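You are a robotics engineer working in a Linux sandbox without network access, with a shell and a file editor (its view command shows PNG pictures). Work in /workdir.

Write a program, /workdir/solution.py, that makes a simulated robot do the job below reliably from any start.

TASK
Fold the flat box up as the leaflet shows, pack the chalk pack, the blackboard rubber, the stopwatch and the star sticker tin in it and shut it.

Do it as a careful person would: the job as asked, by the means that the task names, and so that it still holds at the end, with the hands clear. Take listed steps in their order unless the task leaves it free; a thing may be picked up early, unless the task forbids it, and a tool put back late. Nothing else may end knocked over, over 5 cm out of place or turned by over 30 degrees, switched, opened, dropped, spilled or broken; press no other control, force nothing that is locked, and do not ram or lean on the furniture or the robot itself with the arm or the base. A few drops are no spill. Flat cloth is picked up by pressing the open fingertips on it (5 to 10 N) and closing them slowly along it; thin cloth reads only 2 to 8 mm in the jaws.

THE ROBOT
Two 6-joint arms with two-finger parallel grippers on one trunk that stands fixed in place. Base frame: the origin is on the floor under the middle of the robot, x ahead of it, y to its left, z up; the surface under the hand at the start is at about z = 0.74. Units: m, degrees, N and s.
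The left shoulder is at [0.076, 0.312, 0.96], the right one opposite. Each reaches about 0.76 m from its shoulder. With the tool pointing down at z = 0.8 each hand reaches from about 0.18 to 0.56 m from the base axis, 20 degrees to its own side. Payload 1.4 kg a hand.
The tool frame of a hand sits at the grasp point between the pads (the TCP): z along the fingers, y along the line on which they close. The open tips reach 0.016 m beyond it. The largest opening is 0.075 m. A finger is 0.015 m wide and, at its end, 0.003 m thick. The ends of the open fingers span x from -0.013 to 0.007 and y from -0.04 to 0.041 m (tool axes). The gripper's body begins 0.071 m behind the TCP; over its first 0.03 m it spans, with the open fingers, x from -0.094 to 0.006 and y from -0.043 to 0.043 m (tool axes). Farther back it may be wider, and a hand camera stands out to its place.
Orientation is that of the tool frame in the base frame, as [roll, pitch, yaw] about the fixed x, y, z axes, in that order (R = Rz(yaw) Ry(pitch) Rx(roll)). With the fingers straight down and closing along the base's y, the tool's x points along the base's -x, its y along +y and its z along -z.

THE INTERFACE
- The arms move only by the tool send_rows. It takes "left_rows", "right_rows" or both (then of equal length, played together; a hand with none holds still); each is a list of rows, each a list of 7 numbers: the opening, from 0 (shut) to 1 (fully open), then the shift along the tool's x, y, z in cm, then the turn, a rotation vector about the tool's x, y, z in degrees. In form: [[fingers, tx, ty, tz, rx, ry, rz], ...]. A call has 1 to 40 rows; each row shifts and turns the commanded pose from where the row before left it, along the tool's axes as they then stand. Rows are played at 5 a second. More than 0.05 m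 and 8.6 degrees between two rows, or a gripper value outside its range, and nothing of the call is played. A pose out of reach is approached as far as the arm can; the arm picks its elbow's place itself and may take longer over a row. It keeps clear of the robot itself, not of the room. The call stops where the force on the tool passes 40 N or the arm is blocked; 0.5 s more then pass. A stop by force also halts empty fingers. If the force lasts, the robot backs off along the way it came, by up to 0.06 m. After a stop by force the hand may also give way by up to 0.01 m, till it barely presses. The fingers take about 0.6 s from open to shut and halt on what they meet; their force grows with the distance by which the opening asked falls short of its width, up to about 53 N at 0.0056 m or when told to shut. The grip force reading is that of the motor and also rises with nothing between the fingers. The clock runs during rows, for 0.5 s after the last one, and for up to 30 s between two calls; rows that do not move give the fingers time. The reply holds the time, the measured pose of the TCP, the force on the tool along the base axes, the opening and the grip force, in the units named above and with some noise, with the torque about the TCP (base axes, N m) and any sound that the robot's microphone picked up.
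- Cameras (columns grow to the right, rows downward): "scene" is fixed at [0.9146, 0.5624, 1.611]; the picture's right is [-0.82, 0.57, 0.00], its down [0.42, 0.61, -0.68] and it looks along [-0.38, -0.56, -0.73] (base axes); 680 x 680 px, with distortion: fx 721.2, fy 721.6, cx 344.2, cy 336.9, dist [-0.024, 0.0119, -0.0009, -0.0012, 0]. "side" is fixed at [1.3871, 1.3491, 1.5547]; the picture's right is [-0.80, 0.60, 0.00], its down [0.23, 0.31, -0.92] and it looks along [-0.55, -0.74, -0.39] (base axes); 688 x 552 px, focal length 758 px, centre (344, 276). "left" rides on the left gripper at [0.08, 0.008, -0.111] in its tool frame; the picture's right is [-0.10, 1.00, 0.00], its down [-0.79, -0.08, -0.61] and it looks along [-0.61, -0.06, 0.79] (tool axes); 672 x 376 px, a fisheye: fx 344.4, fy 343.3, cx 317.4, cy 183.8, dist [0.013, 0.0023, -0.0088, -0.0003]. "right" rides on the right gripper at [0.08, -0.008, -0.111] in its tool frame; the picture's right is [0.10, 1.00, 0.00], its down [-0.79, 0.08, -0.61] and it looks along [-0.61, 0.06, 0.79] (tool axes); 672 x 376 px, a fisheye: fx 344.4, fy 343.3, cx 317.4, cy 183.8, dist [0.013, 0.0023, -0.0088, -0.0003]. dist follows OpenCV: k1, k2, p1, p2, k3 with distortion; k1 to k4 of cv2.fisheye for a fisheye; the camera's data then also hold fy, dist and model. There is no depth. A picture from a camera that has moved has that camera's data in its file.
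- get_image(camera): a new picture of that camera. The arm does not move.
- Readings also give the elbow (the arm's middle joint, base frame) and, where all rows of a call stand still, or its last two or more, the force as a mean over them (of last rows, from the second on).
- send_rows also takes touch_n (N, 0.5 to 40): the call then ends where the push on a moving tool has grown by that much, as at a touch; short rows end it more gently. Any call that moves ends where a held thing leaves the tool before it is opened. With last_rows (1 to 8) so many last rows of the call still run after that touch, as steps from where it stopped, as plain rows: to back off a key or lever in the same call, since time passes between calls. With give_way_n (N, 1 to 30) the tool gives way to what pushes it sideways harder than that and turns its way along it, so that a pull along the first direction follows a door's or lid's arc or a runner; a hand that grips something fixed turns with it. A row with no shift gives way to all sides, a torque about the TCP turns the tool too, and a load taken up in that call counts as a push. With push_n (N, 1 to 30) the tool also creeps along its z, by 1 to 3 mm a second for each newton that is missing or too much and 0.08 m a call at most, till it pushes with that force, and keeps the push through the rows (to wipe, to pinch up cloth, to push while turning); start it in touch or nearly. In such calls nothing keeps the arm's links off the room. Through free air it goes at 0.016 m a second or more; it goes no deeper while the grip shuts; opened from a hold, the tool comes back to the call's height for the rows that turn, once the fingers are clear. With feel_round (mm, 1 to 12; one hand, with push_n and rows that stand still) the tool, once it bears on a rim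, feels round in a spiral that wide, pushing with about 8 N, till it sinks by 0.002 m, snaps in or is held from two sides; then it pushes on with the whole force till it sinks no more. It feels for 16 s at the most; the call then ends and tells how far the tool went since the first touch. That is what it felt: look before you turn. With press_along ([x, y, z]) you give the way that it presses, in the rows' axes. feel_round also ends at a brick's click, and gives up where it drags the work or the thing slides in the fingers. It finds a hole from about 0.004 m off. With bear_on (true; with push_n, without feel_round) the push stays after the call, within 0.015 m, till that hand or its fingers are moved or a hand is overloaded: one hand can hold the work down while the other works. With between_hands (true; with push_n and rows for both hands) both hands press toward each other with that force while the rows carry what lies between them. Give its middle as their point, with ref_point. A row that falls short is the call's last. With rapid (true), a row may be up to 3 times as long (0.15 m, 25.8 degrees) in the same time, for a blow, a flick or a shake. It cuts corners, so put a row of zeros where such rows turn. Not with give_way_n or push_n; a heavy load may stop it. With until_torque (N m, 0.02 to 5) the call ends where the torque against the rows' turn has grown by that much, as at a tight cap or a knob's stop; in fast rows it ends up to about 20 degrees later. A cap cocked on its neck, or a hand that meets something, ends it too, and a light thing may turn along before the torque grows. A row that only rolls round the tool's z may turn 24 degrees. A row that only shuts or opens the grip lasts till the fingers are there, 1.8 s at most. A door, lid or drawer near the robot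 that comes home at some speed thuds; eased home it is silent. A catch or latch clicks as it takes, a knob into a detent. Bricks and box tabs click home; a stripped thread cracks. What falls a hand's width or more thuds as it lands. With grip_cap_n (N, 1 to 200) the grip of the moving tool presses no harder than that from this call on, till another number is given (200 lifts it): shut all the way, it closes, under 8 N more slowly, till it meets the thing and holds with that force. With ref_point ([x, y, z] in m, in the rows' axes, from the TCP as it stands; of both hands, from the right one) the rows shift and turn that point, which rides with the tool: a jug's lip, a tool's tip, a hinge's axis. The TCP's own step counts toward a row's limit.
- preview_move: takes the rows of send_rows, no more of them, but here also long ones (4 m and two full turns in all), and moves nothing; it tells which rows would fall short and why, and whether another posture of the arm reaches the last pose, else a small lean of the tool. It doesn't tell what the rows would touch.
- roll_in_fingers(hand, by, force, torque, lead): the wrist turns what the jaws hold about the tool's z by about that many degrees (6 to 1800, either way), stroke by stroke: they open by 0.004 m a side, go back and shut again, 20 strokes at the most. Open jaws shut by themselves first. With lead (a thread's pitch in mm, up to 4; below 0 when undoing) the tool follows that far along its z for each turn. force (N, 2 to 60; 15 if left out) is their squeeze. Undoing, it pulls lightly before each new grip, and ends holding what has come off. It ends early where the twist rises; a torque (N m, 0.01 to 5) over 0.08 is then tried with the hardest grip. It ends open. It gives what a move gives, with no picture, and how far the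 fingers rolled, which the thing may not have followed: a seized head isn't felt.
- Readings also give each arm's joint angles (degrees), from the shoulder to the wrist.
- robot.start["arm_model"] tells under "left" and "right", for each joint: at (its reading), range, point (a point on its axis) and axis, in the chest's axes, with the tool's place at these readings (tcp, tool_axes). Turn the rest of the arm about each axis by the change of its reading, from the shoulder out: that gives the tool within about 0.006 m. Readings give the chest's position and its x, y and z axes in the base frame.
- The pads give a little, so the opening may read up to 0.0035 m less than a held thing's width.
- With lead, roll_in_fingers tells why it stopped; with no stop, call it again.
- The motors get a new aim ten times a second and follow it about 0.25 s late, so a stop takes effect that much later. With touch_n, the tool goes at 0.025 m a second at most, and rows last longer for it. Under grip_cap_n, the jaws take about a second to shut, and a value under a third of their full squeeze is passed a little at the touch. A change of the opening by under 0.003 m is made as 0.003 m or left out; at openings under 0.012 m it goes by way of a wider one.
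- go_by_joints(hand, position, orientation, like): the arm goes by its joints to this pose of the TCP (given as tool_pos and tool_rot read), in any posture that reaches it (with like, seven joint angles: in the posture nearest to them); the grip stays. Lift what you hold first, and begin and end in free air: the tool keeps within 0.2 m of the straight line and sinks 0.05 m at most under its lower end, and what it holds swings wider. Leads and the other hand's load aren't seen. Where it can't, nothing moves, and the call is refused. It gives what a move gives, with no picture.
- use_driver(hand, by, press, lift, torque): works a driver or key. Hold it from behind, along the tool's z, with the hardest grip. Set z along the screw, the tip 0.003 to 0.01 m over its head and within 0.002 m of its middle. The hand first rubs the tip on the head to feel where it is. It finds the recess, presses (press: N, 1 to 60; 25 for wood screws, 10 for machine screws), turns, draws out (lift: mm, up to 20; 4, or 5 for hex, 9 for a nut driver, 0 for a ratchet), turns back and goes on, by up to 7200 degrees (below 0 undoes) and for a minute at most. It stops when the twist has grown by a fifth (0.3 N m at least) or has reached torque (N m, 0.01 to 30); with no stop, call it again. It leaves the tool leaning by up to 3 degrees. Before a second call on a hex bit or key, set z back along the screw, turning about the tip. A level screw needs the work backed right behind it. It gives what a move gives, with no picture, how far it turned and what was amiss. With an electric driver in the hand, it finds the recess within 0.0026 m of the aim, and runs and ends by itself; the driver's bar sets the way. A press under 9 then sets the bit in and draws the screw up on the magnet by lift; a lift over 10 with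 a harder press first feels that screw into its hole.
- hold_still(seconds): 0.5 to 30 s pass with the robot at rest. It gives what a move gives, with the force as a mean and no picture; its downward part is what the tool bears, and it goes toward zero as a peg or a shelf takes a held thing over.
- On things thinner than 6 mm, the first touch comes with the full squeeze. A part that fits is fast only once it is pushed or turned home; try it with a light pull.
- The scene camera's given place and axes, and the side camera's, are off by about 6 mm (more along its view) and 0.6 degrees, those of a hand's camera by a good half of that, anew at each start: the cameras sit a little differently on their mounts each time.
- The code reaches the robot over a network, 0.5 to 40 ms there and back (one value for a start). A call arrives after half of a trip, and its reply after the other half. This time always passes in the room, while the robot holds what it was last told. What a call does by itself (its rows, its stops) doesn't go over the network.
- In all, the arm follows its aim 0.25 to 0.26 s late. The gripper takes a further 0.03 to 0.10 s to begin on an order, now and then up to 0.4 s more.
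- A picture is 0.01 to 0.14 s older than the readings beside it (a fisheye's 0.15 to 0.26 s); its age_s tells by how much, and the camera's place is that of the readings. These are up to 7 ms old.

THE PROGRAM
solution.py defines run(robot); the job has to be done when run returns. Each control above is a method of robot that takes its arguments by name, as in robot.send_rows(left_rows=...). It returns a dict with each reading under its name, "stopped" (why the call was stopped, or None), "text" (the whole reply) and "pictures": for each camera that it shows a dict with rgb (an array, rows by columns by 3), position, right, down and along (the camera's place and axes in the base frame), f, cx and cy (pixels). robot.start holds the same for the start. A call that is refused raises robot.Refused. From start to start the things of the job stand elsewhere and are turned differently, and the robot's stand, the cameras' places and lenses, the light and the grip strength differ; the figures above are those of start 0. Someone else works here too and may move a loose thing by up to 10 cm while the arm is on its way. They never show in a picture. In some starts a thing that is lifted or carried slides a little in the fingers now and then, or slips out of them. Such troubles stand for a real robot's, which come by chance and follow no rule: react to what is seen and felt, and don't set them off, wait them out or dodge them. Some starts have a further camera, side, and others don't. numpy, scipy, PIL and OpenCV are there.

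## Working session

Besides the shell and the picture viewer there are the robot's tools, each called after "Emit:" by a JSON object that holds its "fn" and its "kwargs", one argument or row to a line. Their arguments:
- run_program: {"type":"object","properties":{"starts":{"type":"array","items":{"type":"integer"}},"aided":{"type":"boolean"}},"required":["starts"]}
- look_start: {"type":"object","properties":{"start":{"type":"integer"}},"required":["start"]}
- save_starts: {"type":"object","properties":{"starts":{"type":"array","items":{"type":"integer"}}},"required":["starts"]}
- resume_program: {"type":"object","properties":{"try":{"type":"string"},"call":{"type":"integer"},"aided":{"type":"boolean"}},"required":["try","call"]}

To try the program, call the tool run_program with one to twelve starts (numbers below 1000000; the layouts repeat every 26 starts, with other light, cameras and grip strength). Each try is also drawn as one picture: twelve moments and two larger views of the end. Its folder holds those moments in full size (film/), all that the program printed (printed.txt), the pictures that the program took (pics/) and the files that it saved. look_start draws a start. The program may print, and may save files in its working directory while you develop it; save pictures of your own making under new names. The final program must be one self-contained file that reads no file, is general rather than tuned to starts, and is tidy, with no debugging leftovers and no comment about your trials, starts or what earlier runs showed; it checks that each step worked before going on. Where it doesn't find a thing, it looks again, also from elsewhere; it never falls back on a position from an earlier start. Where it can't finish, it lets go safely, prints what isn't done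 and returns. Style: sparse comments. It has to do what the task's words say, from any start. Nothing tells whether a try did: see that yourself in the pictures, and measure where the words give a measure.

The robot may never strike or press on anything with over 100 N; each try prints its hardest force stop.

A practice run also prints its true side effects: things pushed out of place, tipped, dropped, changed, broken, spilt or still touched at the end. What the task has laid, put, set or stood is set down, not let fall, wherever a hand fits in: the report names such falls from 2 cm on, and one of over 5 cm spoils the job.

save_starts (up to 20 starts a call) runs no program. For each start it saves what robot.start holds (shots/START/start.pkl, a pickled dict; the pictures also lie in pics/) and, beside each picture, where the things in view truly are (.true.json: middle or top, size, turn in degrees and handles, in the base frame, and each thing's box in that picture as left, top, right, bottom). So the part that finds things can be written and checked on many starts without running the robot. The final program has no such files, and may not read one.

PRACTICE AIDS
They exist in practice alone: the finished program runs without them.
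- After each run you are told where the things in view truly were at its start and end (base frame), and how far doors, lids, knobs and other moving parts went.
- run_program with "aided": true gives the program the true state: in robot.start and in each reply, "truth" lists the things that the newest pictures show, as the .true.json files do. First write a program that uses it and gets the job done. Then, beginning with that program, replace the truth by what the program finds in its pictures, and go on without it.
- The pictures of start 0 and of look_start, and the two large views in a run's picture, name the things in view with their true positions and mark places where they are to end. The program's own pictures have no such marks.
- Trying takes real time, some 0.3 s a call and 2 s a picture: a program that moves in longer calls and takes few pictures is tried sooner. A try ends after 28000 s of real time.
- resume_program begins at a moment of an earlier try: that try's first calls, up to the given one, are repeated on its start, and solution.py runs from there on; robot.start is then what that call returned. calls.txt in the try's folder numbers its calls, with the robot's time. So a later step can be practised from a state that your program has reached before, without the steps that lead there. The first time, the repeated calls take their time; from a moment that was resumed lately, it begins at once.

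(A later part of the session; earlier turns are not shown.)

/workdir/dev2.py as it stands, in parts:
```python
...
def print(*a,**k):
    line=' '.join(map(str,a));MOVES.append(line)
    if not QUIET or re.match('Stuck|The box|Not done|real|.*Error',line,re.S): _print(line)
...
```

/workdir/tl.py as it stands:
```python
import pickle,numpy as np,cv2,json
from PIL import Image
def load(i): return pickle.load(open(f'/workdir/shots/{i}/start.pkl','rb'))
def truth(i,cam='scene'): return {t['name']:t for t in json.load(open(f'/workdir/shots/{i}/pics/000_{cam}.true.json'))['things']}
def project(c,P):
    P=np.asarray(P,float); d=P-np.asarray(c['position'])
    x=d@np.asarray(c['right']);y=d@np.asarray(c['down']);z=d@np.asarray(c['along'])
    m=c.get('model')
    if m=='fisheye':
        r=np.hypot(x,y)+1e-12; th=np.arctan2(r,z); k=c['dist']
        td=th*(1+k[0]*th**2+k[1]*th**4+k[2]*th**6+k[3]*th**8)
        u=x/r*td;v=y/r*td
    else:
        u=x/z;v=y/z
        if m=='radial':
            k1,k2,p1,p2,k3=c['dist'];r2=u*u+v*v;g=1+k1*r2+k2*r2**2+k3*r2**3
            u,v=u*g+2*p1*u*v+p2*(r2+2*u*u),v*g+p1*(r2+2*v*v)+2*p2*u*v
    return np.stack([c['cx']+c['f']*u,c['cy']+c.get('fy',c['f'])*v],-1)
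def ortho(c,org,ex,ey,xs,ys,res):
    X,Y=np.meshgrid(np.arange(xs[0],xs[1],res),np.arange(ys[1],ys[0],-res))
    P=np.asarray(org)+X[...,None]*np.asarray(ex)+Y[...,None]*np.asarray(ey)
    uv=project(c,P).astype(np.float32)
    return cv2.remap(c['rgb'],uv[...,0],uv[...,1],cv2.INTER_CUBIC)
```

```bash
cd /workdir && cat pack.py; cat dev2.py; cat x4.py; cat f.sh g.sh mk.sh
```

```text
# ---------------------------------------------------------------- the things to pack


def is_green(rgb):
    return (rgb[..., 1] > 1.2 * rgb[..., 0]) & (rgb[..., 1] > rgb[..., 2]) & (rgb[..., 1] > 30)


def is_red(rgb):
    return ((rgb[..., 0] > 1.7 * rgb[..., 1]) | (rgb[..., 0] > 2.4 * rgb[..., 2] + 15)) & (rgb[..., 0] > 45)


def is_tan(rgb):
    return (rgb[..., 0] > 1.25 * rgb[..., 2]) & (rgb[..., 0] > 45) & ~is_red(rgb)


def is_white(rgb):
    return (rgb.min(-1) > 0.84 * rgb.max(-1)) & (rgb.max(-1) > 130)


def against_others(is_own):
    def colour(view):
        return np.where(is_own(view.soft), 1.0, -1.0 * np.any([test(view.soft) for test in (is_blue, is_green, is_red, is_tan)], 0))
    return colour


ITEMS = {
    'star sticker tin': Thing((50, 50, 19), against_others(is_red), is_round=True),
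    'stopwatch': Thing((50, 50, 18), against_others(is_white), is_round=True, colour_from=17),
    'blackboard rubber': Thing((90, 42, 21), against_others(is_tan), colour_from=5),
    'chalk pack': Thing((88, 48, 20), against_others(is_green)),
}
SLOTS = dict(zip(ITEMS, [(55, 35), (54, -27), (-37, 36), (-37, -28)]))
TRAY_FLOOR = 0.004
LEANS = np.array([-20, -10, 0, 10, 19, 28, 36, 44])
LIFT, STAND_OFF = 0.066 * Z, 0.068
PAD = np.array([-0.003, 0, 0.0075])


def crown_of(watch, views):
    """The stopwatch's hand points at its crown, which the fingers have to spare."""
    angles = np.arange(0, 360, 6)
    points = watch.origin + 0.018 * Z + np.array([heading(a) for a in angles])[:, None] * np.arange(7, 19)[:, None] * MM
    dials = [sample(view.rgb[..., 1], view.project(points)).mean(1) for view in views]
    return angles[sum(np.nan_to_num(dial / np.median(dial)) for dial in dials).argmin()]


def riding(thing, old, new):
    turned = new.yaw - old.yaw
    return thing.at(new.origin + turn(Z, turned) @ (thing.origin - old.origin), thing.yaw + turned)


def reach_to(arm, thing):
    return np.hypot(*(thing.origin - [0.06, 0.3 * arm.side, 0])[:2])


def working_places(blank):
    """The box as it will stand while it is folded."""
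    def at(place, folds):
        return blank.at((*place[:2], TABLE), place[2]).folded(folds)

    sides = {'left side': 90, 'right side': 90}
    return [between(blank, at(SIDES_PLACE, {}), 0.6), at(SIDES_PLACE, {}), at(EARS_PLACE, sides), at(FRONT_PLACE, sides),
            at(FLAP_PLACES['left wing'], {name: 90 for name in LOCKED} | {'back': 40, 'lid': 5, 'left back ear': 90})]


def grasps(arm, thing, twists, play, obstacles):
    """For each lean, the grip across the thing that leaves most room, and that room."""
    cameras = [thing.yaw + twist + flip for twist in twists for flip in (0, 180)]
    aims = [Aim(thing.origin + (12.5 + 0.08 * abs(lean)) * MM * Z, attitude(camera, lean, camera), (thing.size[1] + play) * MM, at=PAD)
            for lean in LEANS for camera in cameras]
    room = margins(arm, [[aim, aim.but(LIFT), backed(aim, STAND_OFF * (play > 10))] for aim in aims], obstacles).reshape(len(LEANS), -1)
    return [aims[i * len(cameras) + k] for i, k in enumerate(room.argmax(1))], room.max(1)


def rim_grips(tray):
    grips = []
    for side, along, flip, lean in product(range(4), range(-80, 81, 40), (90, -90), (-15, 0, 15, 30, 42)):
        spot = turn(Z, 90 * side) @ [tray.size[side % 2] / 2 - 2, along, TRAY_FLOOR / MM]
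        camera = tray.yaw + 90 * side + flip
        grips.append(Aim(tray.point(spot), attitude(camera, lean, camera), 0.026, at=TIP + X * np.interp(lean, [-9, 9], [-0.007, 0.007])))
    return grips


class Packer(Lidder):
    def __init__(self, robot):
        super().__init__(robot)
        self.loose, self.packed, self.tray_home = {}, {}, None

    def floor_under(self, p):
        if (np.abs(self.box.local(p)[:2]) < [100, 85]).all():
            return TABLE + 0.003
        return TABLE + TRAY_FLOOR * (self.tray.distance(p * [1, 1, 0] + (TABLE + 0.006) * Z) == 0)

    def spot(self, name, views, near, radius, least=0.43):
        """The item as the views show it, if they do."""
        thing, score = ITEMS[name].at(near.origin * [1, 1, 0] + (TABLE + TRAY_FLOOR) * Z, near.yaw).found(views, radius)
        self.note(name, score)
        if score > least:
            return thing.at([*thing.origin[:2], self.floor_under(thing.origin)], crown_of(thing, views) if name == 'stopwatch' else thing.yaw)

    def take_stock(self, wanted):
        """Find the tray and what is still to be packed; look from elsewhere till the wanted item is among it."""
        self.stand_aside(self.tray.outline())
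        view = self.scene_view()
        self.tray = self.tray.found([view], 0.12, 40)[0]
        self.loose = {name: thing for name in ITEMS if name not in self.packed for thing in [self.spot(name, [view], self.tray, 0.3)] if thing}
        for attempt in range(6 * bool(wanted)):
            if wanted in self.loose:
                return
            arm, near = self.arms[attempt % 2], (self.tray, self.box)[attempt // 2 % 2]
            with suppress(Again):
                for aim in self.viewpoints(arm, self.tray.at(near.origin, near.yaw).outline())[:1]:
                    self.go({arm: aim})
                    thing = self.spot(wanted, [self.hand_view(arm)], near, 0.2)
                    self.loose.update({wanted: thing} if thing else {})
        if wanted and wanted not in self.loose:
            raise GiveUp(f'finding the {wanted}')

    def slot(self, name):
        return ITEMS[name].at(self.box.point((*SLOTS[name], 3)), self.box.yaw)

    def puts(self, arm, name):
        twists = range(0, 180, 20) if ITEMS[name].is_round else [0]
        return grasps(arm, self.slot(name), twists, 7, [Grown(thing, -0.008) for thing in [self.box, *self.packed.values()]])

    def picks(self, arm, name, loose):
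        twists = range(-40, 41, 20) if name == 'stopwatch' else range(0, 180, 20) if ITEMS[name].is_round else [0]
        others = [thing for other, thing in {**loose, **self.packed}.items() if other != name]
        return grasps(arm, loose[name], twists, 20, [self.table] + [Grown(thing, -0.008) for thing in [self.box, *others]])

    def transfer(self, name, loose, puts):
        """The best way to take the item to its slot: its room, the arm, the grip and the put."""
        options = []
        for arm, (ends, end_room) in puts.items():
            starts, room = self.picks(arm, name, loose)
            room = np.min([room, end_room, np.interp(LEANS, [28, 36, 44], [1, 0.004, 0])], 0)
            i = np.argmax(np.minimum(room, 0.02) - 2e-4 * np.abs(LEANS))
            options.append((room[i], arm, starts[i], ends[i]))
        return max(options, key=lambda option: option[0])

    def tray_path(self, goal):
        """The best way to slide the tray to the goal by its rim: its room, the arm and the path."""
        stages = [between(self.tray, goal, t) for t in np.linspace(0, 1, 5)]
        grips, options = rim_grips(self.tray), []
        for arm in self.arms:
            ends = np.array([[inverse(arm.side, aim.tcp, aim.R)[1] for aim in (grip, carried(grip, self.tray, goal))] for grip in grips])
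            own = [grips[i] for i in np.argsort(-ends.min(1))[:30]]
            paths = [[carried(grip, self.tray, stage) for stage in stages] for grip in own]
            room = margins(arm, [path + [path[0].but(0.04 * Z), path[-1].but(0.04 * Z)] for path in paths], [self.box, self.table])
            room = np.min([room] + [Sweep(arm, own).gap_from(thing) + 0.006 for thing in self.loose.values()], 0)
            i = np.argmax(np.minimum(room, 0.02) - [2e-4 * lean_of(grip) for grip in own])
            options.append((room[i], arm, paths[i]))
        return max(options, key=lambda option: option[0])

    def tray_fits(self, goal, gap=0.025):
        stages = [between(self.tray, goal, t) for t in (0, 0.25, 0.5, 0.75, 1)]
        gaps = [tray_gap(stage, edge_points(self.box)) for stage in stages]
        return (self.table.support(goal.origin) > 0.075 and self.table.distance(goal.outline()).min() > 0.01
                and goal.outline()[:, 0].min() > 0.18 and gaps[-1] > gap and min(gaps) > min(gaps[0] - 0.004, 0.6 * gap))

    def tray_goals(self, near):
        """Places for the tray ever farther from a given one, each with a measure of how far."""
        for effort in np.linspace(0, 1.7, 3000) ** (1 / 3):
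            x, y, turned = unit(self.chance.normal(size=3)) * effort * [0.25, 0.25, 110]
            yield effort, near.at(near.origin + [x, y, 0], near.yaw + turned)

    def handier_tray(self, wanted):
        """A place for the tray from which the wanted item, and as many others as may be, can be packed."""
        names = sorted(self.loose, key=lambda name: name != wanted)
        puts = {name: {arm: self.puts(arm, name) for arm in self.arms} for name in names}
        puts = {name: {arm: put for arm, put in own.items() if put[1].max() > 0} for name, own in puts.items()}
        best, tried = (-np.inf, None), 0
        for effort, goal in self.tray_goals(self.tray):
            loose = {name: riding(thing, self.tray, goal) for name, thing in self.loose.items()}
            if best[0] > 0.014 * len(names) - 0.01 * effort or tried > 120:
                break
            if min(max(reach_to(arm, thing) for thing in loose.values()) for arm in self.arms) < 0.59 and self.tray_fits(goal):
                tried += 1
                rooms = np.array([self.transfer(name, loose, puts[name])[0] if puts[name] else -1 for name in names])
                score = np.clip(rooms, -0.004, 0.014).sum() + 3 * min(rooms[0] - 0.006, 0) - 0.01 * effort
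                if score > best[0]:
                    best = max(best, (score + 3 * min(self.tray_path(goal)[0] - 0.008, 0), goal if effort else None), key=lambda b: b[0])
        return best[1]

    def tray_aside(self):
        """A place for the tray, if it stands where the box is to be folded."""
        needed = np.concatenate([edge_points(box) for box in working_places(self.box)])
        if tray_gap(self.tray, needed) < 0.012:
            goals = ((effort, goal) for effort, goal in self.tray_goals(self.tray) if tray_gap(goal, needed) > 0.035 and self.tray_fits(goal))
            handy = sorted(islice(goals, 150), key=lambda option: option[0] + 12 * max(reach_to(self.left, option[1]) - 0.5, 0))
            return max((goal for _, goal in handy[:25]), key=lambda goal: min(self.tray_path(goal)[0], 0.01), default=None)

    def tray_back(self):
        """The next place for the tray on its way home, unless it is there."""
        def astray(tray):
            return np.hypot(np.linalg.norm(tray.origin - self.tray_home.origin), 0.002 * wrap(tray.yaw - self.tray_home.yaw))

        if astray(self.tray) < 0.026:
            self.tray_home = None
            return None
        return next((goal for _, goal in self.tray_goals(self.tray_home) if astray(goal) < 0.8 * astray(self.tray)
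                     and self.tray_fits(goal, 0.006) and self.tray_path(goal)[0] > 0.002), None)

    def slide_tray(self, goal):
        room, arm, path = self.tray_path(goal)
        self.note('tray', room, *(goal.origin - self.tray.origin)[:2], (goal.yaw - self.tray.yaw) / 1000)
        self.go({arm: path[0].but(0.04 * Z)}, *self.loose.values())
        before, self.tray = self.tray, self.tray.found([self.scene_view(), self.hand_view(arm)], 0.12, 40)[0]
        if np.linalg.norm(before.outline() - self.tray.outline(), axis=1).max() > 0.012 or room < -0.008:
            raise Again('the tray is not to be had this way')
        self.tray_home = self.tray_home or self.tray
        grip = carried(path[0], before, self.tray).but(force=-3 * Z)
        arm.move(slack(grip).but(0.02 * Z))
        take(arm, grip)
        path = [carried(grip.but(width=0), self.tray, between(self.tray, goal, t)) for t in np.linspace(0, 1, 9)]
        self.tray = goal
        arm.follow(*path, path[-1], path[-1], step=0.012, degrees=4, most=6)
        arm.relax()
        arm.aim = arm.aim.but(p=arm.tip(arm.aim.at))
        let_go(arm, 24, 0.05)

    def holds(self, arm, name):
        return arm.width > 0.7 * ITEMS[name].size[1] * MM

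    def pick_up(self, arm, name, pick):
        """Check with the hand's camera that the item is still there, and close gently on it."""
        before, thing = self.loose[name], self.spot(name, [self.hand_view(arm)], self.loose[name], 0.12, 0.3)
        turned = 0 if before.is_round or not thing else wrap(thing.yaw - before.yaw, 180)
        if not thing or np.linalg.norm(thing.origin - before.origin) > 0.025 or abs(turned) > 15:
            raise Again(f'the {name} has moved')
        pick = carried(pick, before, thing.at(thing.origin, before.yaw + turned))
        arm.move(backed(pick, 0.045))
        arm.move(pick, pick, step=0.012)
        pick = pick.but(width=0)
        arm.move(*[pick] * 8, grip_cap_n=12)
        if not self.holds(arm, name):
            raise Again('the fingers are empty')
        arm.load = (thing.outline() - pick.tcp) @ pick.R
        return pick

    def carry_low(self, arm, goal, others):
        """Keep the load just clear of the walls and over the table, in case it slips."""
        start, line = arm.aim, joint_line(arm, arm.aim, goal)
        shares, aside = np.linspace(0, 1, len(line)), unit(np.cross(goal.p - start.p, Z))
        other = Sweep(self.other(arm), [self.other(arm).aim])
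        for up, out, late in product((0, 0.025, 0.06, 0.1), (0, 0.03, -0.03, 0.07, -0.07, 0.11, -0.11), (1, 2, 0.6)):
            path = [goal.but(p=start.p + (goal.p - start.p) * t + (up * Z + out * aside) * np.sin(np.pi * t ** late), R=aim.R)
                    for t, aim in zip(shares, line)]
            room = margins(arm, [[aim] for aim in path], [self.box, *self.around, *others], other)
            if room.min() > min(0.012, room[0] - 0.003, room[-1] - 0.003):
                return arm.move(*path, step=0.03)
        self.go({arm: goal}, *others)

    def set_down(self, arm, put):
        held = put.but(width=0)
        arm.move(held.but(0.015 * Z), step=0.015)
        arm.move(held, held.but(force=-2 * Z), step=0.006)
        width = arm.width / MM
        arm.load = arm.load[:0]
        arm.move(*widths(held, width - 2, width + 4, *[width + 9] * 3), put.but(0.025 * Z, width=(width + 9) * MM), step=0.012)
        arm.move(arm.aim.but(p=put.p + LIFT), grip_cap_n=200)
        return width

    def pack_item(self, name):
        puts = {arm: self.puts(arm, name) for arm in self.arms}
        yield np.sort(puts[self.left if self.tray.origin[1] > -0.1 else self.right][1])[-3]
        self.take_stock(name)
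        room, arm, pick, put = self.transfer(name, self.loose, puts)
        if room < 0.005 and self.floor_under(self.loose[name].origin) == TABLE + TRAY_FLOOR and self.goes['tray'] < 4:
            self.goes['tray'] += 1
            goal = self.handier_tray(name)
            if goal:
                return self.slide_tray(goal)
        if room < -0.008:
            raise Again(f'no room to take the {name}')
        self.note(name, room, lean_of(pick) / 1000)
        others = [self.loose[other] for other in self.loose if other != name]
        self.go({arm: backed(pick, STAND_OFF), self.other(arm): parking(self.other(arm))[0]}, *self.loose.values())
        pick = self.pick_up(arm, name, pick)
        try:
            arm.move(pick.but(0.02 * Z), pick.but(LIFT), step=0.012)
            self.carry_low(arm, put.but(LIFT, width=0), others)
            self.confirm({arm: arm.aim}, *others)
            if self.set_down(arm, put) > 0.7 * ITEMS[name].size[1]:
                self.packed[name] = self.slot(name)
        except Again:
            if len(arm.load) and self.holds(arm, name):
                arm.move(arm.aim.but(p=[*arm.aim.p[:2], max(arm.aim.p[2], pick.p[2] + LIFT[2])]), persist=1)
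                self.carry_low(arm, pick.but(LIFT), others)
                self.set_down(arm, pick)
            raise
        finally:
            arm.load = arm.load[:0]

    def shift_tray(self, next_place):
        for _ in range(6):
            try:
                self.take_stock(None)
                goal = next_place()
                if not goal:
                    return
                self.slide_tray(goal)
            except Again as reason:
                self.note(reason)
                self.free_hands()

    def prepare(self):
        self.survey()
        self.shift_tray(self.tray_aside)

    def pack(self):
        for name in ITEMS:
            self.achieve(f'packing the {name}', lambda: self.pack_item(name), lambda _: name in self.packed, LAST_PLACE, 7)
        self.kept_free = self.tray_home and Grown(self.tray_home, 0.012)

    def withdraw(self):
        with suppress(GiveUp, Again):
            self.free_hands()
            if self.tray_home:
                self.shift_tray(self.tray_back)
        with suppress(Again):
            self.go({arm: parking(arm)[0] for arm in self.arms})

import pickle,os,sys,time,traceback
SHORT={'left side':'Ls','right side':'Rs','left front ear':'LF','right front ear':'RF','left back ear':'LB','right back ear':'RB','front':'F','inner':'I','back':'B','lid':'lid','tuck':'tk','left wing':'Lw','right wing':'Rw'}
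LONG={'front':'front wall','top':'wall top','inner':'inner wall','back':'back wall','tuck':'lid flap','left wing':'left lid wing','right wing':'right lid wing'}
I=lambda v:'('+','.join('%d'%round(x) for x in v)+')'
class Proxy:
    def __init__(s,robot): s.robot,s.start,s.Refused,s.n,s.truth,s.fresh,s.t=robot,robot.start,robot.Refused,0,{},set(),0;s.take(robot.start)
    def take(s,r):
        s.t=r.get('time_s',s.t)
        if r.get('truth'): s.fresh={x['name'] for x in r['truth']};s.truth.update({x['name']:x for x in r['truth']})
    def __getattr__(s,k):
        def f(**kw):
            s.n+=1;t0=time.time();r=getattr(s.robot,k)(**kw);TIMES[k]+=time.time()-t0;s.take(r)
            for c,p in r.get('pictures',{}).items(): p['n']=s.n
            if k in('send_rows','hold_still') and JOB[0] and JOB[0].table and kw.get('seconds',9)>2: say('  .',arms=[a for a in JOB[0].arms if a.name+'_rows' in kw or a.busy],reply=r)
            return r
        return f
TIMES=Counter();T0=time.time();JOB=[None];VERBOSE=False;LOG=[];STATES={};SEEN=set()
def true_box(P):
    t=P.truth;fb=t['flat box'];yaw=fb['yaw']
    if {'flat box back wall','flat box front wall'}<=P.fresh:
        d=np.array(t['flat box back wall']['pivot'])-t['flat box front wall']['pivot'];yaw=np.degrees(np.arctan2(d[1],d[0]))-90
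    a={k:t['flat box '+LONG.get(k,k)]['now'] for k in NAMES if 'flat box '+LONG.get(k,k) in t};a['inner']=a['top']=(a.get('inner',0)+a.get('top',0))/2
    return Box([*fb['centre'][:2],.74],yaw).folded(a)
def say(tag,arms=(),reply=None,show=None):
    job=JOB[0];P=job.bot.robot;b=job.box;out=f'{tag} #{P.n} t{P.t:.0f}'
    if 'flat box' in P.truth:
        T=true_box(P);out+=f" d{I(b.local(T.origin)[:2])}{wrap(T.yaw-b.yaw):+.0f}"+(f" tilt{P.truth['flat box']['tilt']}" if P.truth['flat box']['tilt']>1 else '')
        for k in SHORT:
            fresh='flat box '+LONG.get(k,k) in P.fresh
            if reply is not None:
                if fresh and abs(T.angles[k]-b.angles[k])>3: out+=f' {SHORT[k]}={T.angles[k]:.0f}'
            elif k in(show or()) or fresh and abs(T.angles[k]-b.angles[k])>3.5: out+=f" {SHORT[k]}={b.angles[k]:.0f}/{T.angles[k]:.0f}{'' if fresh else '?'}"
    else: out+=' '+I([*b.origin[:2]*1000,b.yaw])+''.join(f' {SHORT[k]}={b.angles[k]:.0f}' for k in show or())
    if reply is not None:
        old=job.bot.reply;job.bot.reply=reply
        if ' I=' in out or ' F=' in out: out+=' T%.0f'%P.truth.get('flat box wall top',{}).get('now',-1)
        for h in arms: out+=f" |{h.name[0]} {I(b.local(h.tip(h.aim.at)))} F{I(b.R.T@h.read('ft_force'))} w{1000*h.width:.0f}"
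        job.bot.reply=old
        out+=''.join(' '+l[:60] for l in reply['text'].split('\n') if 'click' in l or 'thud' in l or 'stopped' in l)
    if reply is not None: out=re.sub(r' (LF|RF|Ls|Rs)=(8[7-9]|9[0-5])| t\d+','',out).replace('stopped in row','STOP')
    if reply is None or VERBOSE: print(out)
    else: MOVES.append(out)
MOVES=[];_print=print;QUIET=False;SUM=[]
def print(*a,**k):
    line=' '.join(map(str,a));MOVES.append(line)
    if not QUIET or re.match('Stuck|The box|Not done|real|.*Error',line,re.S): _print(line)
def snapshot(job):
    d={k:v for k,v in vars(job).items() if k not in('bot','arms','left','right','lenses','scene','table')}
    d['tray']=job.tray and(job.tray.origin,job.tray.yaw)
    return pickle.dumps(plain(dict(job=d,arms=[{k:v for k,v in vars(a).items() if k!='bot'} for a in job.arms],n=job.bot.robot.n)))
def plain(x):
    if isinstance(x,Box): return ('Box',x.origin,x.yaw,x.angles)
    if isinstance(x,Aim): return ('Aim',vars(x))
    if isinstance(x,Thing): return ('Thing',[k for k,v in THINGS().items() if v.colour is x.colour][0],x.origin,x.yaw)
    if isinstance(x,dict): return {k:plain(v) for k,v in x.items()}
    if isinstance(x,list): return [plain(v) for v in x]
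    return x
THINGS=lambda:{'tray':TRAY,**globals().get('ITEMS',{})}
def rich(x):
    if isinstance(x,tuple) and x and isinstance(x[0],str):
        return Box(*x[1:]) if x[0]=='Box' else Aim(**x[1]) if x[0]=='Aim' else THINGS()[x[1]].at(*x[2:]) if x[0]=='Thing' else x
    if isinstance(x,dict): return {k:rich(v) for k,v in x.items()}
    if isinstance(x,list): return [rich(v) for v in x]
    return x
LASTROWS=[0]
def instrument(cls):
    hb=View.hidden_by;View.hidden_by=lambda v,*b:(setattr(v,'balls',b),hb(v,*b))[1]
    rows=Bot.rows
    def rows2(s,p): LASTROWS[0]=rows(s,p);return LASTROWS[0]
    Bot.rows=rows2
    look,survey,achieve,trk=cls.look,cls.survey,cls.achieve,track
    def track2(views,box,doubts):
        r=trk(views,box,doubts);track2.last=f'v{len(views)} s{r[2]:.2f}'
        P=JOB[0].bot.robot
        LOG.append(dict(n=P.n,views=[(v.lens,v.pose) for v in views],balls=[getattr(v,'balls',None) for v in views],prior=plain(box),doubts=dict(doubts),truth='flat box' in P.truth and plain(true_box(P)),fresh=set(P.fresh)));return r
    globals()['track']=track2
    def look2(s,*a,**k):
        d=s.outcomes[0];r=look(s,*a,**k);say('  look '+track2.last+' '+I([*s.box.origin[:2]*1000,wrap(s.box.yaw)]),show=d);STATES[s.bot.robot.n]=snapshot(s);return r
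    def survey2(s):
        survey(s);say('survey '+I([*s.box.origin[:2]*1000,s.box.yaw]));STATES[s.bot.robot.n]=snapshot(s)
    def achieve2(s,what,*a,**k):
        if not a[1](s.box.angles): print(what,'at',I([*s.box.origin[:2]*1000,s.box.yaw]))
        SUM.append(' '+''.join(x[0] for x in what.split()[-3:] if x not in('the','in','up'))+':')
        try: return achieve(s,what,*a,**k)
        finally: SUM.append('!'*(s.goes['setback']-1))
    for nm in('carry','drag','slide_tray'): setattr(cls,nm,(lambda f,c:lambda s,g:(SUM.append(c),f(s,g))[1])(getattr(cls,nm),nm[0]))
    cls.look,cls.survey,cls.achieve=look2,survey2,achieve2
    def note(s,*w):
        if isinstance(w[0],Short):
            k=min(int(n) for n in re.findall(r'fall short\D*(\d+)',str(w[0])))-1;row=LASTROWS[0][min(k,len(LASTROWS[0])-1)]
            w=(re.sub(r'would fall short|the arm would|; short.*','',str(w[0])),[(I(np.degrees(v[1]['q'])),round(1000*Sweep(a,[v[1]['aim']]).room[0]),round(1000*Sweep(a,[v[1]['aim']]).gap_to(Sweep(s.other(a),[s.other(a).aim]))[0])) for a,v in row.items()],[I(np.degrees(a.q)) for a in s.arms])
        if 0: w=(re.sub(r'row \d+.*?\(|; no clear.*|; another.*','',str(w[0])),'gap',float(Sweep(s.left,[s.left.aim]).gap_to(Sweep(s.right,[s.right.aim]))[0]),'room',[round(1000*Sweep(a,[a.aim]).room[0]) for a in s.arms],[I(np.degrees(a.q)) for a in s.arms])
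        if w[0] in globals().get('ITEMS',()) and len(w)==2: return MOVES.append('    %s %.2f'%w)
        if w[0] in('left','right'): return MOVES.append('    '+' '.join(str(round(1000*x) if isinstance(x,(float,np.floating)) else x) for x in w))
        note0(s,*w)
    cls.note=note
    note0=lambda s,*w:print('   ',*[round(1000*x) if isinstance(x,(float,np.floating)) else str(x)[:200] for x in w])
def begin(robot,cls,run=None,call=None):
    instrument(cls);P=Proxy(robot)
    if run:
        import glob;d=pickle.load(open(glob.glob(f'/workdir/runs/{run}*/state.pkl')[0],'rb'));st=rich(pickle.loads(d['states'][call]));STATES.update({k:v for k,v in d['states'].items() if k<=call})
        P.n=call;first=robot.start if 'left_tool_pos' in robot.start else P.hold_still(seconds=.5)
        P.start=dict(first,pictures=d['pictures']);job=cls(P);vars(job).update(st['job']);job.outcomes=[{}];job.tray=TRAY.at(*st['job']['tray']);job.scene.pose=d['scene']
        job.table=Table.__new__(Table);vars(job.table).update(d['table'])
        for a,v in zip(job.arms,st['arms']): vars(a).update(v)
    else: job=cls(P)
    JOB[0]=job;return job
def finish(job,pics=True):
    print('real s',round(time.time()-T0),'cpu',round(time.process_time()),re.sub(r' \w+:(?= |$)','',''.join(SUM)))
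    open('moves.txt','w').write('\n'.join(MOVES))
    pickle.dump(dict(states=STATES,pictures=job.bot.robot.start['pictures'],scene=job.scene.pose,table=job.table and vars(job.table)),open('state.pkl','wb'))
    if pics:
        for e in LOG: e['views']=[({k:v for k,v in l.items() if k!='rgb'},cv2.imencode('.png',l['rgb'])[1],p) for l,p in e['views']]
        pickle.dump(LOG,open('log.pkl','wb'))
def err():
    e=sys.exc_info()[1]
    return repr(e) if isinstance(e,GiveUp) else '\n'.join(l for l in traceback.format_exc().split('\n') if '^^' not in l and '~~' not in l)[-500:]
def run(robot):
    global QUIET
    job=begin(robot,Packer);QUIET=True
    try: do_job(job)
    except Exception: print(err())
    finally: finish(job)
#!/bin/bash
# f.sh RUN 'from-regex' N : filtered moves;  f.sh RUN : outline only
F=/workdir/runs/$1/moves.txt
if [ -z "$2" ]; then grep -v -E '^  \. |^    (left|right) [-0-9]|^    (star|stop|black|chalk)[a-z ]+ 0\.' $F | cut -c1-${W:-170}
else sed -n "/$2/,\$p" $F | head -${3:-40} | sed -E 's/ (LB|RB|F|I|Lw|Rw)=(8[6-9]|9[0-9])//g; s/ T[0-9]+//' | cut -c1-${W:-170}; fi
#!/bin/bash
grep -v -E '^    (left|right) [-0-9]' /workdir/runs/$1/moves.txt | sed -n "/$2/,\$p" | head -${3:-30} | sed -E 's/ (LB|RB|F|I|Lw|Rw)=(8[6-9]|9[0-9])//g; s/ T[0-9]+//; s/^  \. //' | cut -c1-${W:-150}
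#!/bin/bash
cd /workdir; cat core.py plan.py sight.py job.py fold.py lid.py pack.py main.py dev2.py $1.py > solution.py
```

```bash
cd /workdir && diff bak/plan.py plan.py; diff bak/lid.py lid.py | head -60; W=190 ./f.sh 086_start37 | sed -n '/back wall/,$p' | head -30; W=170 ./g.sh 086_start37 'back wall at' 22
```

```text
98c98
< FINGERS, BEHIND_FINGERS, HAND = slice(0, 24), slice(24, None), slice(0, 34)
---
> FINGERS, BEHIND_FINGERS, HAND = slice(0, 24), slice(24, None), slice(0, 38)
6,8c6,8
< FLAP_PLACES = {'right wing': (0.37, -0.115, -128), 'tuck': (0.365, -0.1, -154), 'left wing': (0.35, -0.1, -84)}
< SHUTTING_PLACE = (0.368, -0.105, -103)
< AJAR_FROM, NEARLY_SHUT = 135, 157
---
> FLAP_PLACES = {'right wing': (0.37, -0.115, -128), 'tuck': (0.365, -0.1, -154), 'left wing': (0.362, -0.088, -82)}
> LAST_PLACE = (0.355, -0.095, -113)
> POISED, BENT, NEARLY_SHUT = 116, 130, 157  # angles of the lid from the table
11,12c11
< FLAP_OUT = {**WINGS_IN, 'lid': (83, 3), 'tuck': (50, 12)}
< AJAR = {**WINGS_IN, 'lid': (70, 8), 'tuck': (98, 12)}
---
> AJAR = {**WINGS_IN, 'lid': (72, 8), 'tuck': (100, 0)}
28,48c27,43
< def clamping(box, s, flip, out, first_lean, last_lean):
<     """A fingertip on a wing as the lid swings over. The right hand is open, so that its other finger lands on the lid."""
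<     name = 'right wing' if s > 0 else 'left wing'
<     shut = swung(box, NEARLY_SHUT).folded({name: 92})
<     reach = shut.point((72, 200, 0), 'lid') - shut.point((114.5, 264, 0), name)
< 
<     def at(angle, wing, force=0, gap=0):
<         stage = swung(box, angle).folded({name: wing})
<         inward = stage.frame(name)[0][:, 2]
<         z = box.R @ unit(np.r_[np.tan(np.radians([-s * out, np.interp(angle, [60, 140], [first_lean, last_lean])])), -1])
<         tip = stage.point((s * 114.5, 264, s - 1.5 - gap), name) - box.R @ Y * np.interp(angle, [100, 150], [0, 0.005])
<         drive = box.R @ [0, np.interp(angle, [60, 100], [0, -0.7]), np.interp(angle, [75, 100, 125, 150], [0, -2, -2, -2.5])]
<         push = (inward * force + drive) * (force > 0)
<         if s < 0:
<             x = unit(np.cross(inward, z))
<             x *= np.sign(x @ box.R @ Y) * flip
<             return Aim(tip, np.column_stack([x, np.cross(z, x), z]), 0, push)
<         across, width = unit(unit(reach) + Z * np.interp(angle, [60, 120], [0.25, 0])), np.linalg.norm(reach)
<         z = unit(z - (z @ across) * across)
<         way = -np.sign(np.cross(across, z) @ box.R @ X)
<         return Aim(tip, np.column_stack([np.cross(way * across, z), way * across, z]), width, push, (0.006, -way * width / 2, 0.0135))
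---
> def astride(box, first_lean, last_lean):
>     """The right hand astride the lid's edge: one fingertip behind the lid, the other so far out and ahead of it."""
>     def at(angle, out=52, ahead=30, force=(0, 0, 0)):
>         lean, width = np.interp(angle, [60, 115], [first_lean, last_lean]), np.hypot(out, ahead) * MM
>         R = box.R @ turn(Y, 12) @ turn(X, lean) @ attitude(180 + np.degrees(np.arctan2(out, ahead)))
>         down = -box.R @ rising(max(angle, 90 + lean), Y)[0] * 0.056
>         return Aim(swung(box, angle).point((68, 298.5, 0), 'lid') + down, R, width, box.R @ force, TIP + (0.007, width / 2, 0))
>     return at
> 
> 
> def on_left_wing(box, flip, out, lean):
>     """The left hand's shut fingertips on the outer face of the left wing."""
>     def at(angle, wing, force=0):
>         z = box.R @ unit(np.r_[np.tan(np.radians([out, lean])), -1])
>         x = unit(np.cross(box.R @ X, z)) * flip
>         tip = swung(box, angle).folded({'left wing': wing}).point((-117, 250, -2.5), 'left wing')
>         return Aim(tip, np.column_stack([x, np.cross(z, x), z]), 0, box.R @ X * force)
79c74
<         room, arm, (beside, up, down), grip = self.with_front_held(options, ups[-1:])
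---
>         room, arm, (beside, up, down), grip = self.with_front_held(options, ups[-3:])
172,191c167,246
<         """Swing the lid over unless it is ajar already, and press it home."""
<         right = self.right
folding up the back wall at (384,-126,209)
  look v3 s0.79 (388,-118,-124) #584 t976 d(-6,-9)+1
    the fingers are empty
  look v3 s0.71 (396,-161,-126) #609 t1006 d(2,-8)+3
  look v3 s0.78 (381,-128,-124) #630 t1036 d(-4,-9)+1
    the fingers are empty
  look v3 s0.86 (385,-181,-125) #660 t1073 d(-5,-8)+1
  look v3 s0.78 (385,-124,-124) #679 t1099 d(-5,-9)+1
    the fingers are empty
  look v3 s0.87 (381,-184,-128) #709 t1138 d(-5,-8)+1
  look v3 s0.79 (385,-124,-125) #728 t1164 d(-5,-9)+1
    the fingers are empty
  look v3 s0.83 (382,-185,-128) #758 t1204 d(-5,-8)+1
Stuck at: folding up the back wall. Not done: folding its lid, packing it, shutting it.
    tray 23 -35 -80 21
real s 2377 cpu 173 s lb:d rfe:c! lfe:! bw:cccc!!!s
folding up the back wall at (384,-126,209)
#567 d(-2,-9)+2 |r (191,240,205) F(-3,3,2) w13
#569 d(-2,-9)+1 |l (-74,-84,85) F(2,-9,0) w36
#573 d(-2,-9)+1 |l (-74,-84,21) F(0,0,2) w36
#575 d(-2,-11)+2 |l (-74,-85,19) F(-1,-2,2) w9
#577 d(-8,-10)+1 |l (-76,-86,19) F(-2,-3,8) w9
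#579 d(-8,-10)+1 |l (-77,-83,75) F(0,3,-2) w30
  look v3 s0.79 (388,-118,-124) #584 t976 d(-6,-9)+1
#586 d(-6,-9)+1 |l (-311,-240,201) F(-1,4,2) w30
#588 d(-4,-9)+1 |l (25,-81,72) F(-2,-3,3) w36
#590 d(-4,-9)+2 |r (140,215,119) F(1,-7,0) w75
#594 d(28,15)+2 |l (70,-58,64) F(-3,-6,18) w36
#596 d(31,24)+2 |l (73,-52,65) F(-4,-1,15) w1
    the fingers are empty
#598 d(33,22)+1 |l (42,-52,92) F(-1,3,-3) w14
#600 d(33,22)+1 |l (41,-52,114) F(1,-2,-1) w14
#602 d(33,22)+1 |r (187,228,113) F(-1,0,-2) w75
#604 d(33,22)+1 |r (188,227,131) F(-1,0,-3) w75
  look v3 s0.71 (396,-161,-126) #609 t1006 d(2,-8)+3
#611 d(2,-8)+3 |l (-181,-216,202) F(1,4,2) w14
#613 d(2,-8)+3 |l (-78,-82,87) F(0,0,0) w36
#615 d(2,-8)+3 |r (253,109,204) F(0,5,2) w75
```

```bash
cd /workdir && W=190 ./f.sh 086_start46 | sed -n '/locking/,$p' | head -30; cat mock2.py; cat t2.py
```

```text
locking the front wall at (387,-134,218)
  look v3 s0.72 (385,-135,-142) #625 t1025 d(6,4)-1 Ls=89/90 Rs=91/90 LF=75/90 RF=86/90 F=92/89 I=72/90
  look v3 s0.70 (386,-133,-142) #713 t1120 d(7,4)-1 Ls=90/90? Rs=90/90 LF=72/90? RF=82/90 F=90/89 I=72/90
  look v3 s0.69 (387,-133,-141) #796 t1202 d(6,3)-1 Ls=89/90 Rs=91/90 LF=72/90 RF=74/90 F=91/90 I=72/90
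  look v3 s0.70 (388,-133,-141) #879 t1284 d(6,1)-1 Ls=89/90 Rs=91/90 LF=80/90 RF=75/90 F=90/90 I=73/90
Stuck at: locking the front wall. Not done: folding its walls, folding its lid, packing it, shutting it.
    tray 32 76 -184 -33
real s 2594 cpu 163 s lb:dd rfe:c! lfe:! lbe:c fw:c fw:!!!s
"""kinematic dry run over layouts: mock2.py 'method names' starts..."""
import sys,os,time,pickle,traceback
from tl import load,truth
from multiprocessing import Pool
src=''.join(open(f'/workdir/{f}.py').read() for f in('core','plan','sight','job','fold','lid','pack') if os.path.exists(f'/workdir/{f}.py'));exec(src)
I=lambda v:'('+','.join('%d'%round(x) for x in v)+')'

def rpy(a): return Rotation.from_euler('xyz',a,degrees=True).as_matrix()
class Mock:
    class Refused(Exception): pass
    least=.0025
    def __init__(s,n):
        s.start=load(n);s.st={h:[np.array(s.start[h+'_tool_pos']),rpy(s.start[h+'_tool_rot']),1] for h in('left','right')};s.t=0;s.n=0
    def reply(s):
        r=dict(s.start);s.n+=1
        for h,(p,R,g) in s.st.items():
            r[h+'_tool_pos']=p.tolist();r[h+'_tool_rot']=Rotation.from_matrix(R).as_euler('xyz',degrees=True).tolist();r[h+'_grip_width']=max(g*.075,s.least)
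        return r
    def play(s,kw,real):
        for h in s.st:
            p,R,g=s.st[h]
            for i,row in enumerate(kw.get(h+'_rows',[])):
                row=np.array(row);assert np.linalg.norm(row[1:4])<=5 and np.linalg.norm(row[4:])<=8.6,row
                p=p+R@row[1:4]/100;R=R@spin(np.radians(row[4:]));g=row[0]
                q,m=inverse(1 if h=='left' else -1,p,R)
                if not real and (m<-19 or np.minimum(q-LOW,HIGH-q).min()<-.035): return f'{h} hand would fall short: row {i+1} {np.degrees(q).round()}'
            if real: s.st[h]=[p,R,g]
        return ''
    def send_rows(s,**kw): s.play(kw,True);return s.reply()
    def hold_still(s,seconds): return s.reply()
    def preview_move(s,**kw): s.n+=1;return dict(text=s.play(kw,False),stopped=None)
def layout(n):
    f=f'/workdir/v/lay{n}.pkl'
    if not os.path.exists(f):
        v=View(load(n)['pictures']['scene']);fb=truth(n)['flat box'];box=Box([*fb['centre'][:2],.74],fb['yaw']);b=search(v,box,.05,range(-4,5))[1]
        Q=turn(Z,box.yaw-b.yaw);v.pose=box.origin+Q@(v.pose[0]-b.origin),Q@v.pose[1];resect(v,box,SCENE_DOUBT,(8,5,3));vs=[v]
        P=load(n)['pictures'];vs+=[View(P['side'])] if n in(4,6,8,11,13,22,25) else []
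        tr=TRAY.at((.5,.1,.74),0).found(vs,.55)[0];tb=Table(vs,box,tr)
        pickle.dump((box.origin,box.yaw,tr.origin,tr.yaw,vars(tb)),open(f,'wb'))
    o,y,tf,ty,tv=pickle.load(open(f,'rb'));tb=Table.__new__(Table);vars(tb).update(tv);return Box(o,y),TRAY.at(tf,ty),tb
def make(n):
    Base=globals().get('Packer') or globals().get('Lidder') or Folder
    class J(Base):
        out='';evals=0
        def look(s,doubts=(),**k):
            pass
        def glance(s): return []
        def confirm(s,*a): pass
        def carry_low(s,*a):
            go=s.go;s.go=lambda *b:(setattr(s,'out',s.out+'HIGH'),go(*b));Base.carry_low(s,*a);del s.go
        def take_stock(s,w):
            s.stand_aside(s.tray.outline());s.loose={k:riding(t,s.tray0,s.tray) for k,t in s.items.items() if k not in s.packed}
        def spot(s,name,*a): return s.loose[name]
        def scene_view(s): pass
        def hand_view(s,a): pass
        def holds(s,*a): return True
        def set_down(s,*a): Base.set_down(s,*a);return 50
        def note(s,*w):
            if w[0] in('tray','guide') or w[0] in ITEMS: s.out+=' '+w[0][0]+I(1000*np.array(w[1:]))
            if len(w)==1 and 'nearly' not in str(w[0]): s.out+=f' !{str(w[0])[:50]}'
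        def room_at(s,*a): s.evals+=1;return Base.room_at(s,*a)
        def carry(s,g): s.out+='c';Base.carry(s,g)
        def drag(s,g): s.out+='d';Base.drag(s,g)
        def achieve(s,what,step,*a,**k):
            def step2():
                for r in step(): s.last=r;yield r
            s.bot.robot.least=.008 if 'lock' in what else .0025;s.out+=' |'+''.join(x[0] for x in what.split()[-3:] if x not in('the','in','up'));s.last=-9;o=s.box
            try: Base.achieve(s,what,step2,*a,**k)
            finally: s.out+=(f' {1000*s.last:.0f}' if s.last>-9 else '')+(I([*s.box.origin[:2]*1000,s.box.yaw]) if np.linalg.norm(o.origin-s.box.origin)>.001 else '')
    j=J(Mock(n));j.box,j.tray,j.table=layout(n);j.go({a:parking(a)[1] for a in j.arms});Thing.found=lambda s,*a:(s,1);T={}
    for c in('side','left','right','scene'):
        with suppress(Exception): T.update(truth(n,c))
    j.tray0=j.tray;j.items={k:t.at([*T[k]['centre'][:2],.744],T[k]['yaw']+90*(k=='stopwatch')) for k,t in ITEMS.items()};return j
WALLS={**dict.fromkeys(FRONT+('left side','right side','left back ear','right back ear'),90)}
def walled(j): j.box=Box([.383,-.155,.74],-132).folded(WALLS)
def lidded(j): j.box=Box([.35,-.1,.74],-84).folded({**WALLS,'back':41,'lid':18,'left wing':72,'right wing':76,'tuck':103})
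def rich(x):
    if isinstance(x,tuple) and x and isinstance(x[0],str):
        return Box(*x[1:]) if x[0]=='Box' else Aim(**x[1]) if x[0]=='Aim' else {'tray':TRAY,**ITEMS}[x[1]].at(*x[2:]) if x[0]=='Thing' else x
    if isinstance(x,dict): return {k:rich(v) for k,v in x.items()}
    if isinstance(x,list): return [rich(v) for v in x]
    return x
def state(j,run,call):
    d=pickle.load(open(f'/workdir/runs/{run}/state.pkl','rb'));st=rich(pickle.loads(d['states'][call]));vars(j).update(st['job']);j.tray=TRAY.at(*st['job']['tray']);vars(j.table).update(d['table'])
    for a,v in zip(j.arms,st['arms']): vars(a).update(v);j.bot.robot.st[a.name]=[*a.command,a.aim.width/.075]
    j.bot.reply=j.bot.robot.reply()
def one(n):
    t0=time.time();j=make(n)
    try: exec(sys.argv[1],dict(globals(),j=j,n=n))
    except (GiveUp,Again) as e: j.out+=f' GIVEUP {e}'
    except Exception: j.out+=traceback.format_exc()[-400:]
    return f'{n}:{j.out} [{j.bot.robot.n}c {j.evals}e {time.time()-t0:.0f}s]'
if __name__=='__main__':
    with Pool(2) as p:
        for r in p.imap(one,[int(a) for a in sys.argv[2:]] or range(26)): print(r,flush=True)
o=j.tray;j.shift_tray(j.tray_aside);j.walls();j.lid_flaps();j.pack();j.close();j.withdraw();j.out+=f' home {j.tray_home is None} '+I([*(j.tray.origin-o.origin)[:2]*1000,j.tray.yaw-o.yaw])
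```

```bash
cd /workdir && ls runs/086_start37 runs/086_start37/pics | head -30; ls runs/086_start37/pics | sed -n '60,200p' | tr '\n' ' '; sed -n '584,600p' runs/086_start37/calls.txt | cut -c1-220; cat show.py
```

```text
runs/086_start37:
calls.txt
film
film.png
log.pkl
moves.txt
pics
printed.txt
solution.py
state.pkl

runs/086_start37/pics:
000_left.json
000_left.png
000_right.json
000_right.png
000_scene.json
000_scene.png
000_side.json
000_side.png
005_scene.json
005_scene.png
011_left.json
011_left.png
016_left.json
016_left.png
020_left.json
020_left.png
025_left.json
025_left.png
163_scene.png 165_left.json 165_left.png 167_right.json 167_right.png 174_left.json 174_left.png 194_scene.json 194_scene.png 196_left.json 196_left.png 198_right.json 198_right.png 204_left.json 204_left.png 233_scene.json 233_scene.png 235_left.json 235_left.png 237_right.json 237_right.png 243_left.json 243_left.png 272_scene.json 272_scene.png 274_left.json 274_left.png 276_right.json 276_right.png 282_right.json 282_right.png 292_scene.json 292_scene.png 294_right.json 294_right.png 300_left.json 300_left.png 318_scene.json 318_scene.png 320_left.json 320_left.png 322_right.json 322_right.png 328_right.json 328_right.png 329_scene.json 329_scene.png 331_left.json 331_left.png 333_right.json 333_right.png 356_scene.json 356_scene.png 358_left.json 358_left.png 360_right.json 360_right.png 365_scene.json 365_scene.png 369_right.json 369_right.png 375_left.json 375_left.png 393_scene.json 393_scene.png 395_left.json 395_left.png 397_right.json 397_right.png 403_left.json 403_left.png 423_scene.json 423_scene.png 425_left.json 425_left.png 427_right.json 427_right.png 433_right.json 433_right.png 454_scene.json 454_scene.png 456_left.json 456_left.png 458_right.json 458_right.png 464_right.json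 464_right.png 485_scene.json 485_scene.png 487_left.json 487_left.png 489_right.json 489_right.png 495_left.json 495_left.png 516_scene.json 516_scene.png 518_left.json 518_left.png 520_right.json 520_right.png 526_right.json 526_right.png 596_scene.json 596_scene.png 598_left.json 598_left.png 600_right.json 600_right.png 605_scene.json 605_scene.png 609_right.json 609_right.png 615_left.json 615_left.png 624_scene.json 624_scene.png 626_left.json 626_left.png 628_right.json 628_right.png 636_left.json 636_left.png 649_scene.json 649_scene.png 651_left.json 651_left.png 653_right.json 653_right.png 661_left.json 661_left.png 670_scene.json 670_scene.png 672_left.json 672_left.png 674_right.json 674_right.png 682_left.json 682_left.png 695_scene.json 695_scene.png 584 975.9 s get_image
585 977.4 s preview_move
586 982.5 s send_rows
587 982.7 s preview_move
588 986.4 s send_rows
589 986.6 s preview_move
590 989.1 s send_rows
591 990.3 s hold_still
592 990.5 s get_image
593 990.8 s preview_move
594 992.4 s send_rows
595 992.7 s preview_move
596 994.8 s send_rows
597 995.0 s preview_move
598 997.8 s send_rows
599 998.0 s preview_move
600 999.2 s send_rows
import sys,pickle,glob,cv2,numpy as np
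run=sorted(glob.glob('runs/*'))[-1] if len(sys.argv)<2 or sys.argv[1]=='-' else sorted(glob.glob(f'runs/{sys.argv[1]}*'))[0]
fs=sorted(glob.glob(run+'/film/*.png'));idx=[int(a) for a in sys.argv[2:]] or range(len(fs))
ims=[]
for i in idx:
    im=cv2.imread(fs[i])[40:340,170:490].copy();cv2.putText(im,fs[i].split('/')[-1][:-4],(3,14),0,.45,(0,255,255),1);ims.append(im)
n=3 if len(ims)>4 else 2
while len(ims)%n: ims.append(0*ims[0])
cv2.imwrite('v/a.png',np.vstack([np.hstack(ims[i:i+n]) for i in range(0,len(ims),n)]));print([f.split('/')[-1] for f in fs])
```

```bash
cd /workdir && python -c "
import cv2,numpy as np
a=cv2.imread('runs/086_start37/pics/596_scene.png');b=cv2.imread('runs/086_start37/pics/526_right.png');c=cv2.imread('runs/086_start37/pics/598_left.png')
print(a.shape)
cv2.imwrite('v/a.png',np.hstack([a[:376,0:672],c]))
"; sed -n '/back wall at/,$p' runs/086_start37/moves.txt | head -16 | cut -c1-200; cat runs/086_start37/pics/596_scene.json | head -c 300
```

```text
(680, 680, 3)
folding up the back wall at (384,-126,209)
    right -15 19 8
    right 16 10 2
    right 16 10 2
    right 19 10 6
  . #567 d(-2,-9)+2 |r (191,240,205) F(-3,3,2) w13
  . #569 d(-2,-9)+1 |l (-74,-84,85) F(2,-9,0) w36
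  . #573 d(-2,-9)+1 |l (-74,-84,21) F(0,0,2) w36
  . #575 d(-2,-11)+2 |l (-74,-85,19) F(-1,-2,2) w9
  . #577 d(-8,-10)+1 |l (-76,-86,19) F(-2,-3,8) w9
  . #579 d(-8,-10)+1 |l (-77,-83,75) F(0,3,-2) w30
  look v3 s0.79 (388,-118,-124) #584 t976 d(-6,-9)+1
    right 16 10 2
    right 16 10 2
    right 19 10 6
    right 16 10 2
{"position": [1.1576, -0.3139, 1.3485], "right": [0.4034, 0.915, 0.0], "down": [0.5641, -0.2487, -0.7873], "along": [-0.7204, 0.3176, -0.6165], "f": 699.0, "cx": 344.2, "cy": 336.9, "fy": 699.4, "dist": [-0.024, 0.0119, -0.0009, -0.0012, 0], "model": "radial", "age_s": 0.11}
```

View /workdir/v/a.png

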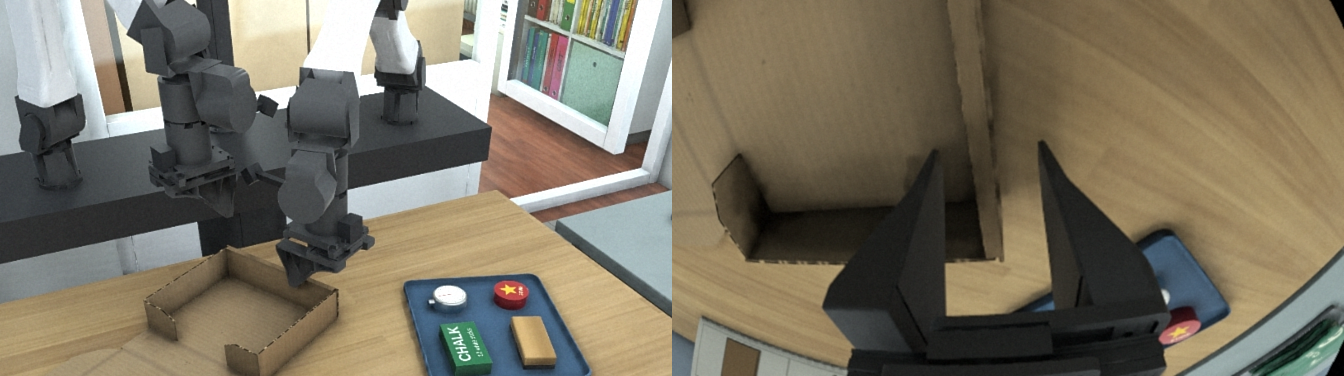

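```bash
cd /workdir && grep -n get_image runs/086_start37/calls.txt | awk '{print $1}' | cut -d: -f1 | sed -n '55,100p' | tr '\n' ' '; echo; ls runs/086_start37/pics/*.png | xargs -n1 basename | sed -n '59,104p' | tr '\n' ' '; ls runs/086_start37/film
```

```text
328 332 338 355 357 359 365 383 385 387 393 413 415 417 423 443 445 447 453 473 475 477 483 552 554 556 561 565 571 580 582 584 592 605 607 609 617 626 628 630 638 651 653 655 660 666 
365_scene.png 369_right.png 375_left.png 393_scene.png 395_left.png 397_right.png 403_left.png 423_scene.png 425_left.png 427_right.png 433_right.png 454_scene.png 456_left.png 458_right.png 464_right.png 485_scene.png 487_left.png 489_right.png 495_left.png 516_scene.png 518_left.png 520_right.png 526_right.png 596_scene.png 598_left.png 600_right.png 605_scene.png 609_right.png 615_left.png 624_scene.png 626_left.png 628_right.png 636_left.png 649_scene.png 651_left.png 653_right.png 661_left.png 670_scene.png 672_left.png 674_right.png 682_left.png 695_scene.png 697_left.png 699_right.png 704_scene.png 710_left.png 00_0s.png
01_66s.png
02_152s.png
03_270s.png
04_482s.png
05_626s.png
06_732s.png
07_917s.png
08_1073s.png
09_1161s.png
10_1208s.png
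11_1242s.png
```

```bash
cd /workdir && python -c "
import cv2,numpy as np
P='runs/086_start37/pics/'
a=cv2.imread(P+'649_scene.png')[100:476,0:672];c=cv2.imread(P+'636_left.png');d=cv2.imread(P+'651_left.png');e=cv2.imread('runs/086_start37/film/08_1073s.png');print(e.shape)
e=cv2.resize(e[:380,:680],(672,376))
cv2.imwrite('v/a.png',np.vstack([np.hstack([c,a]),np.hstack([d,e])]))
"
```

```text
(400, 640, 3)
```

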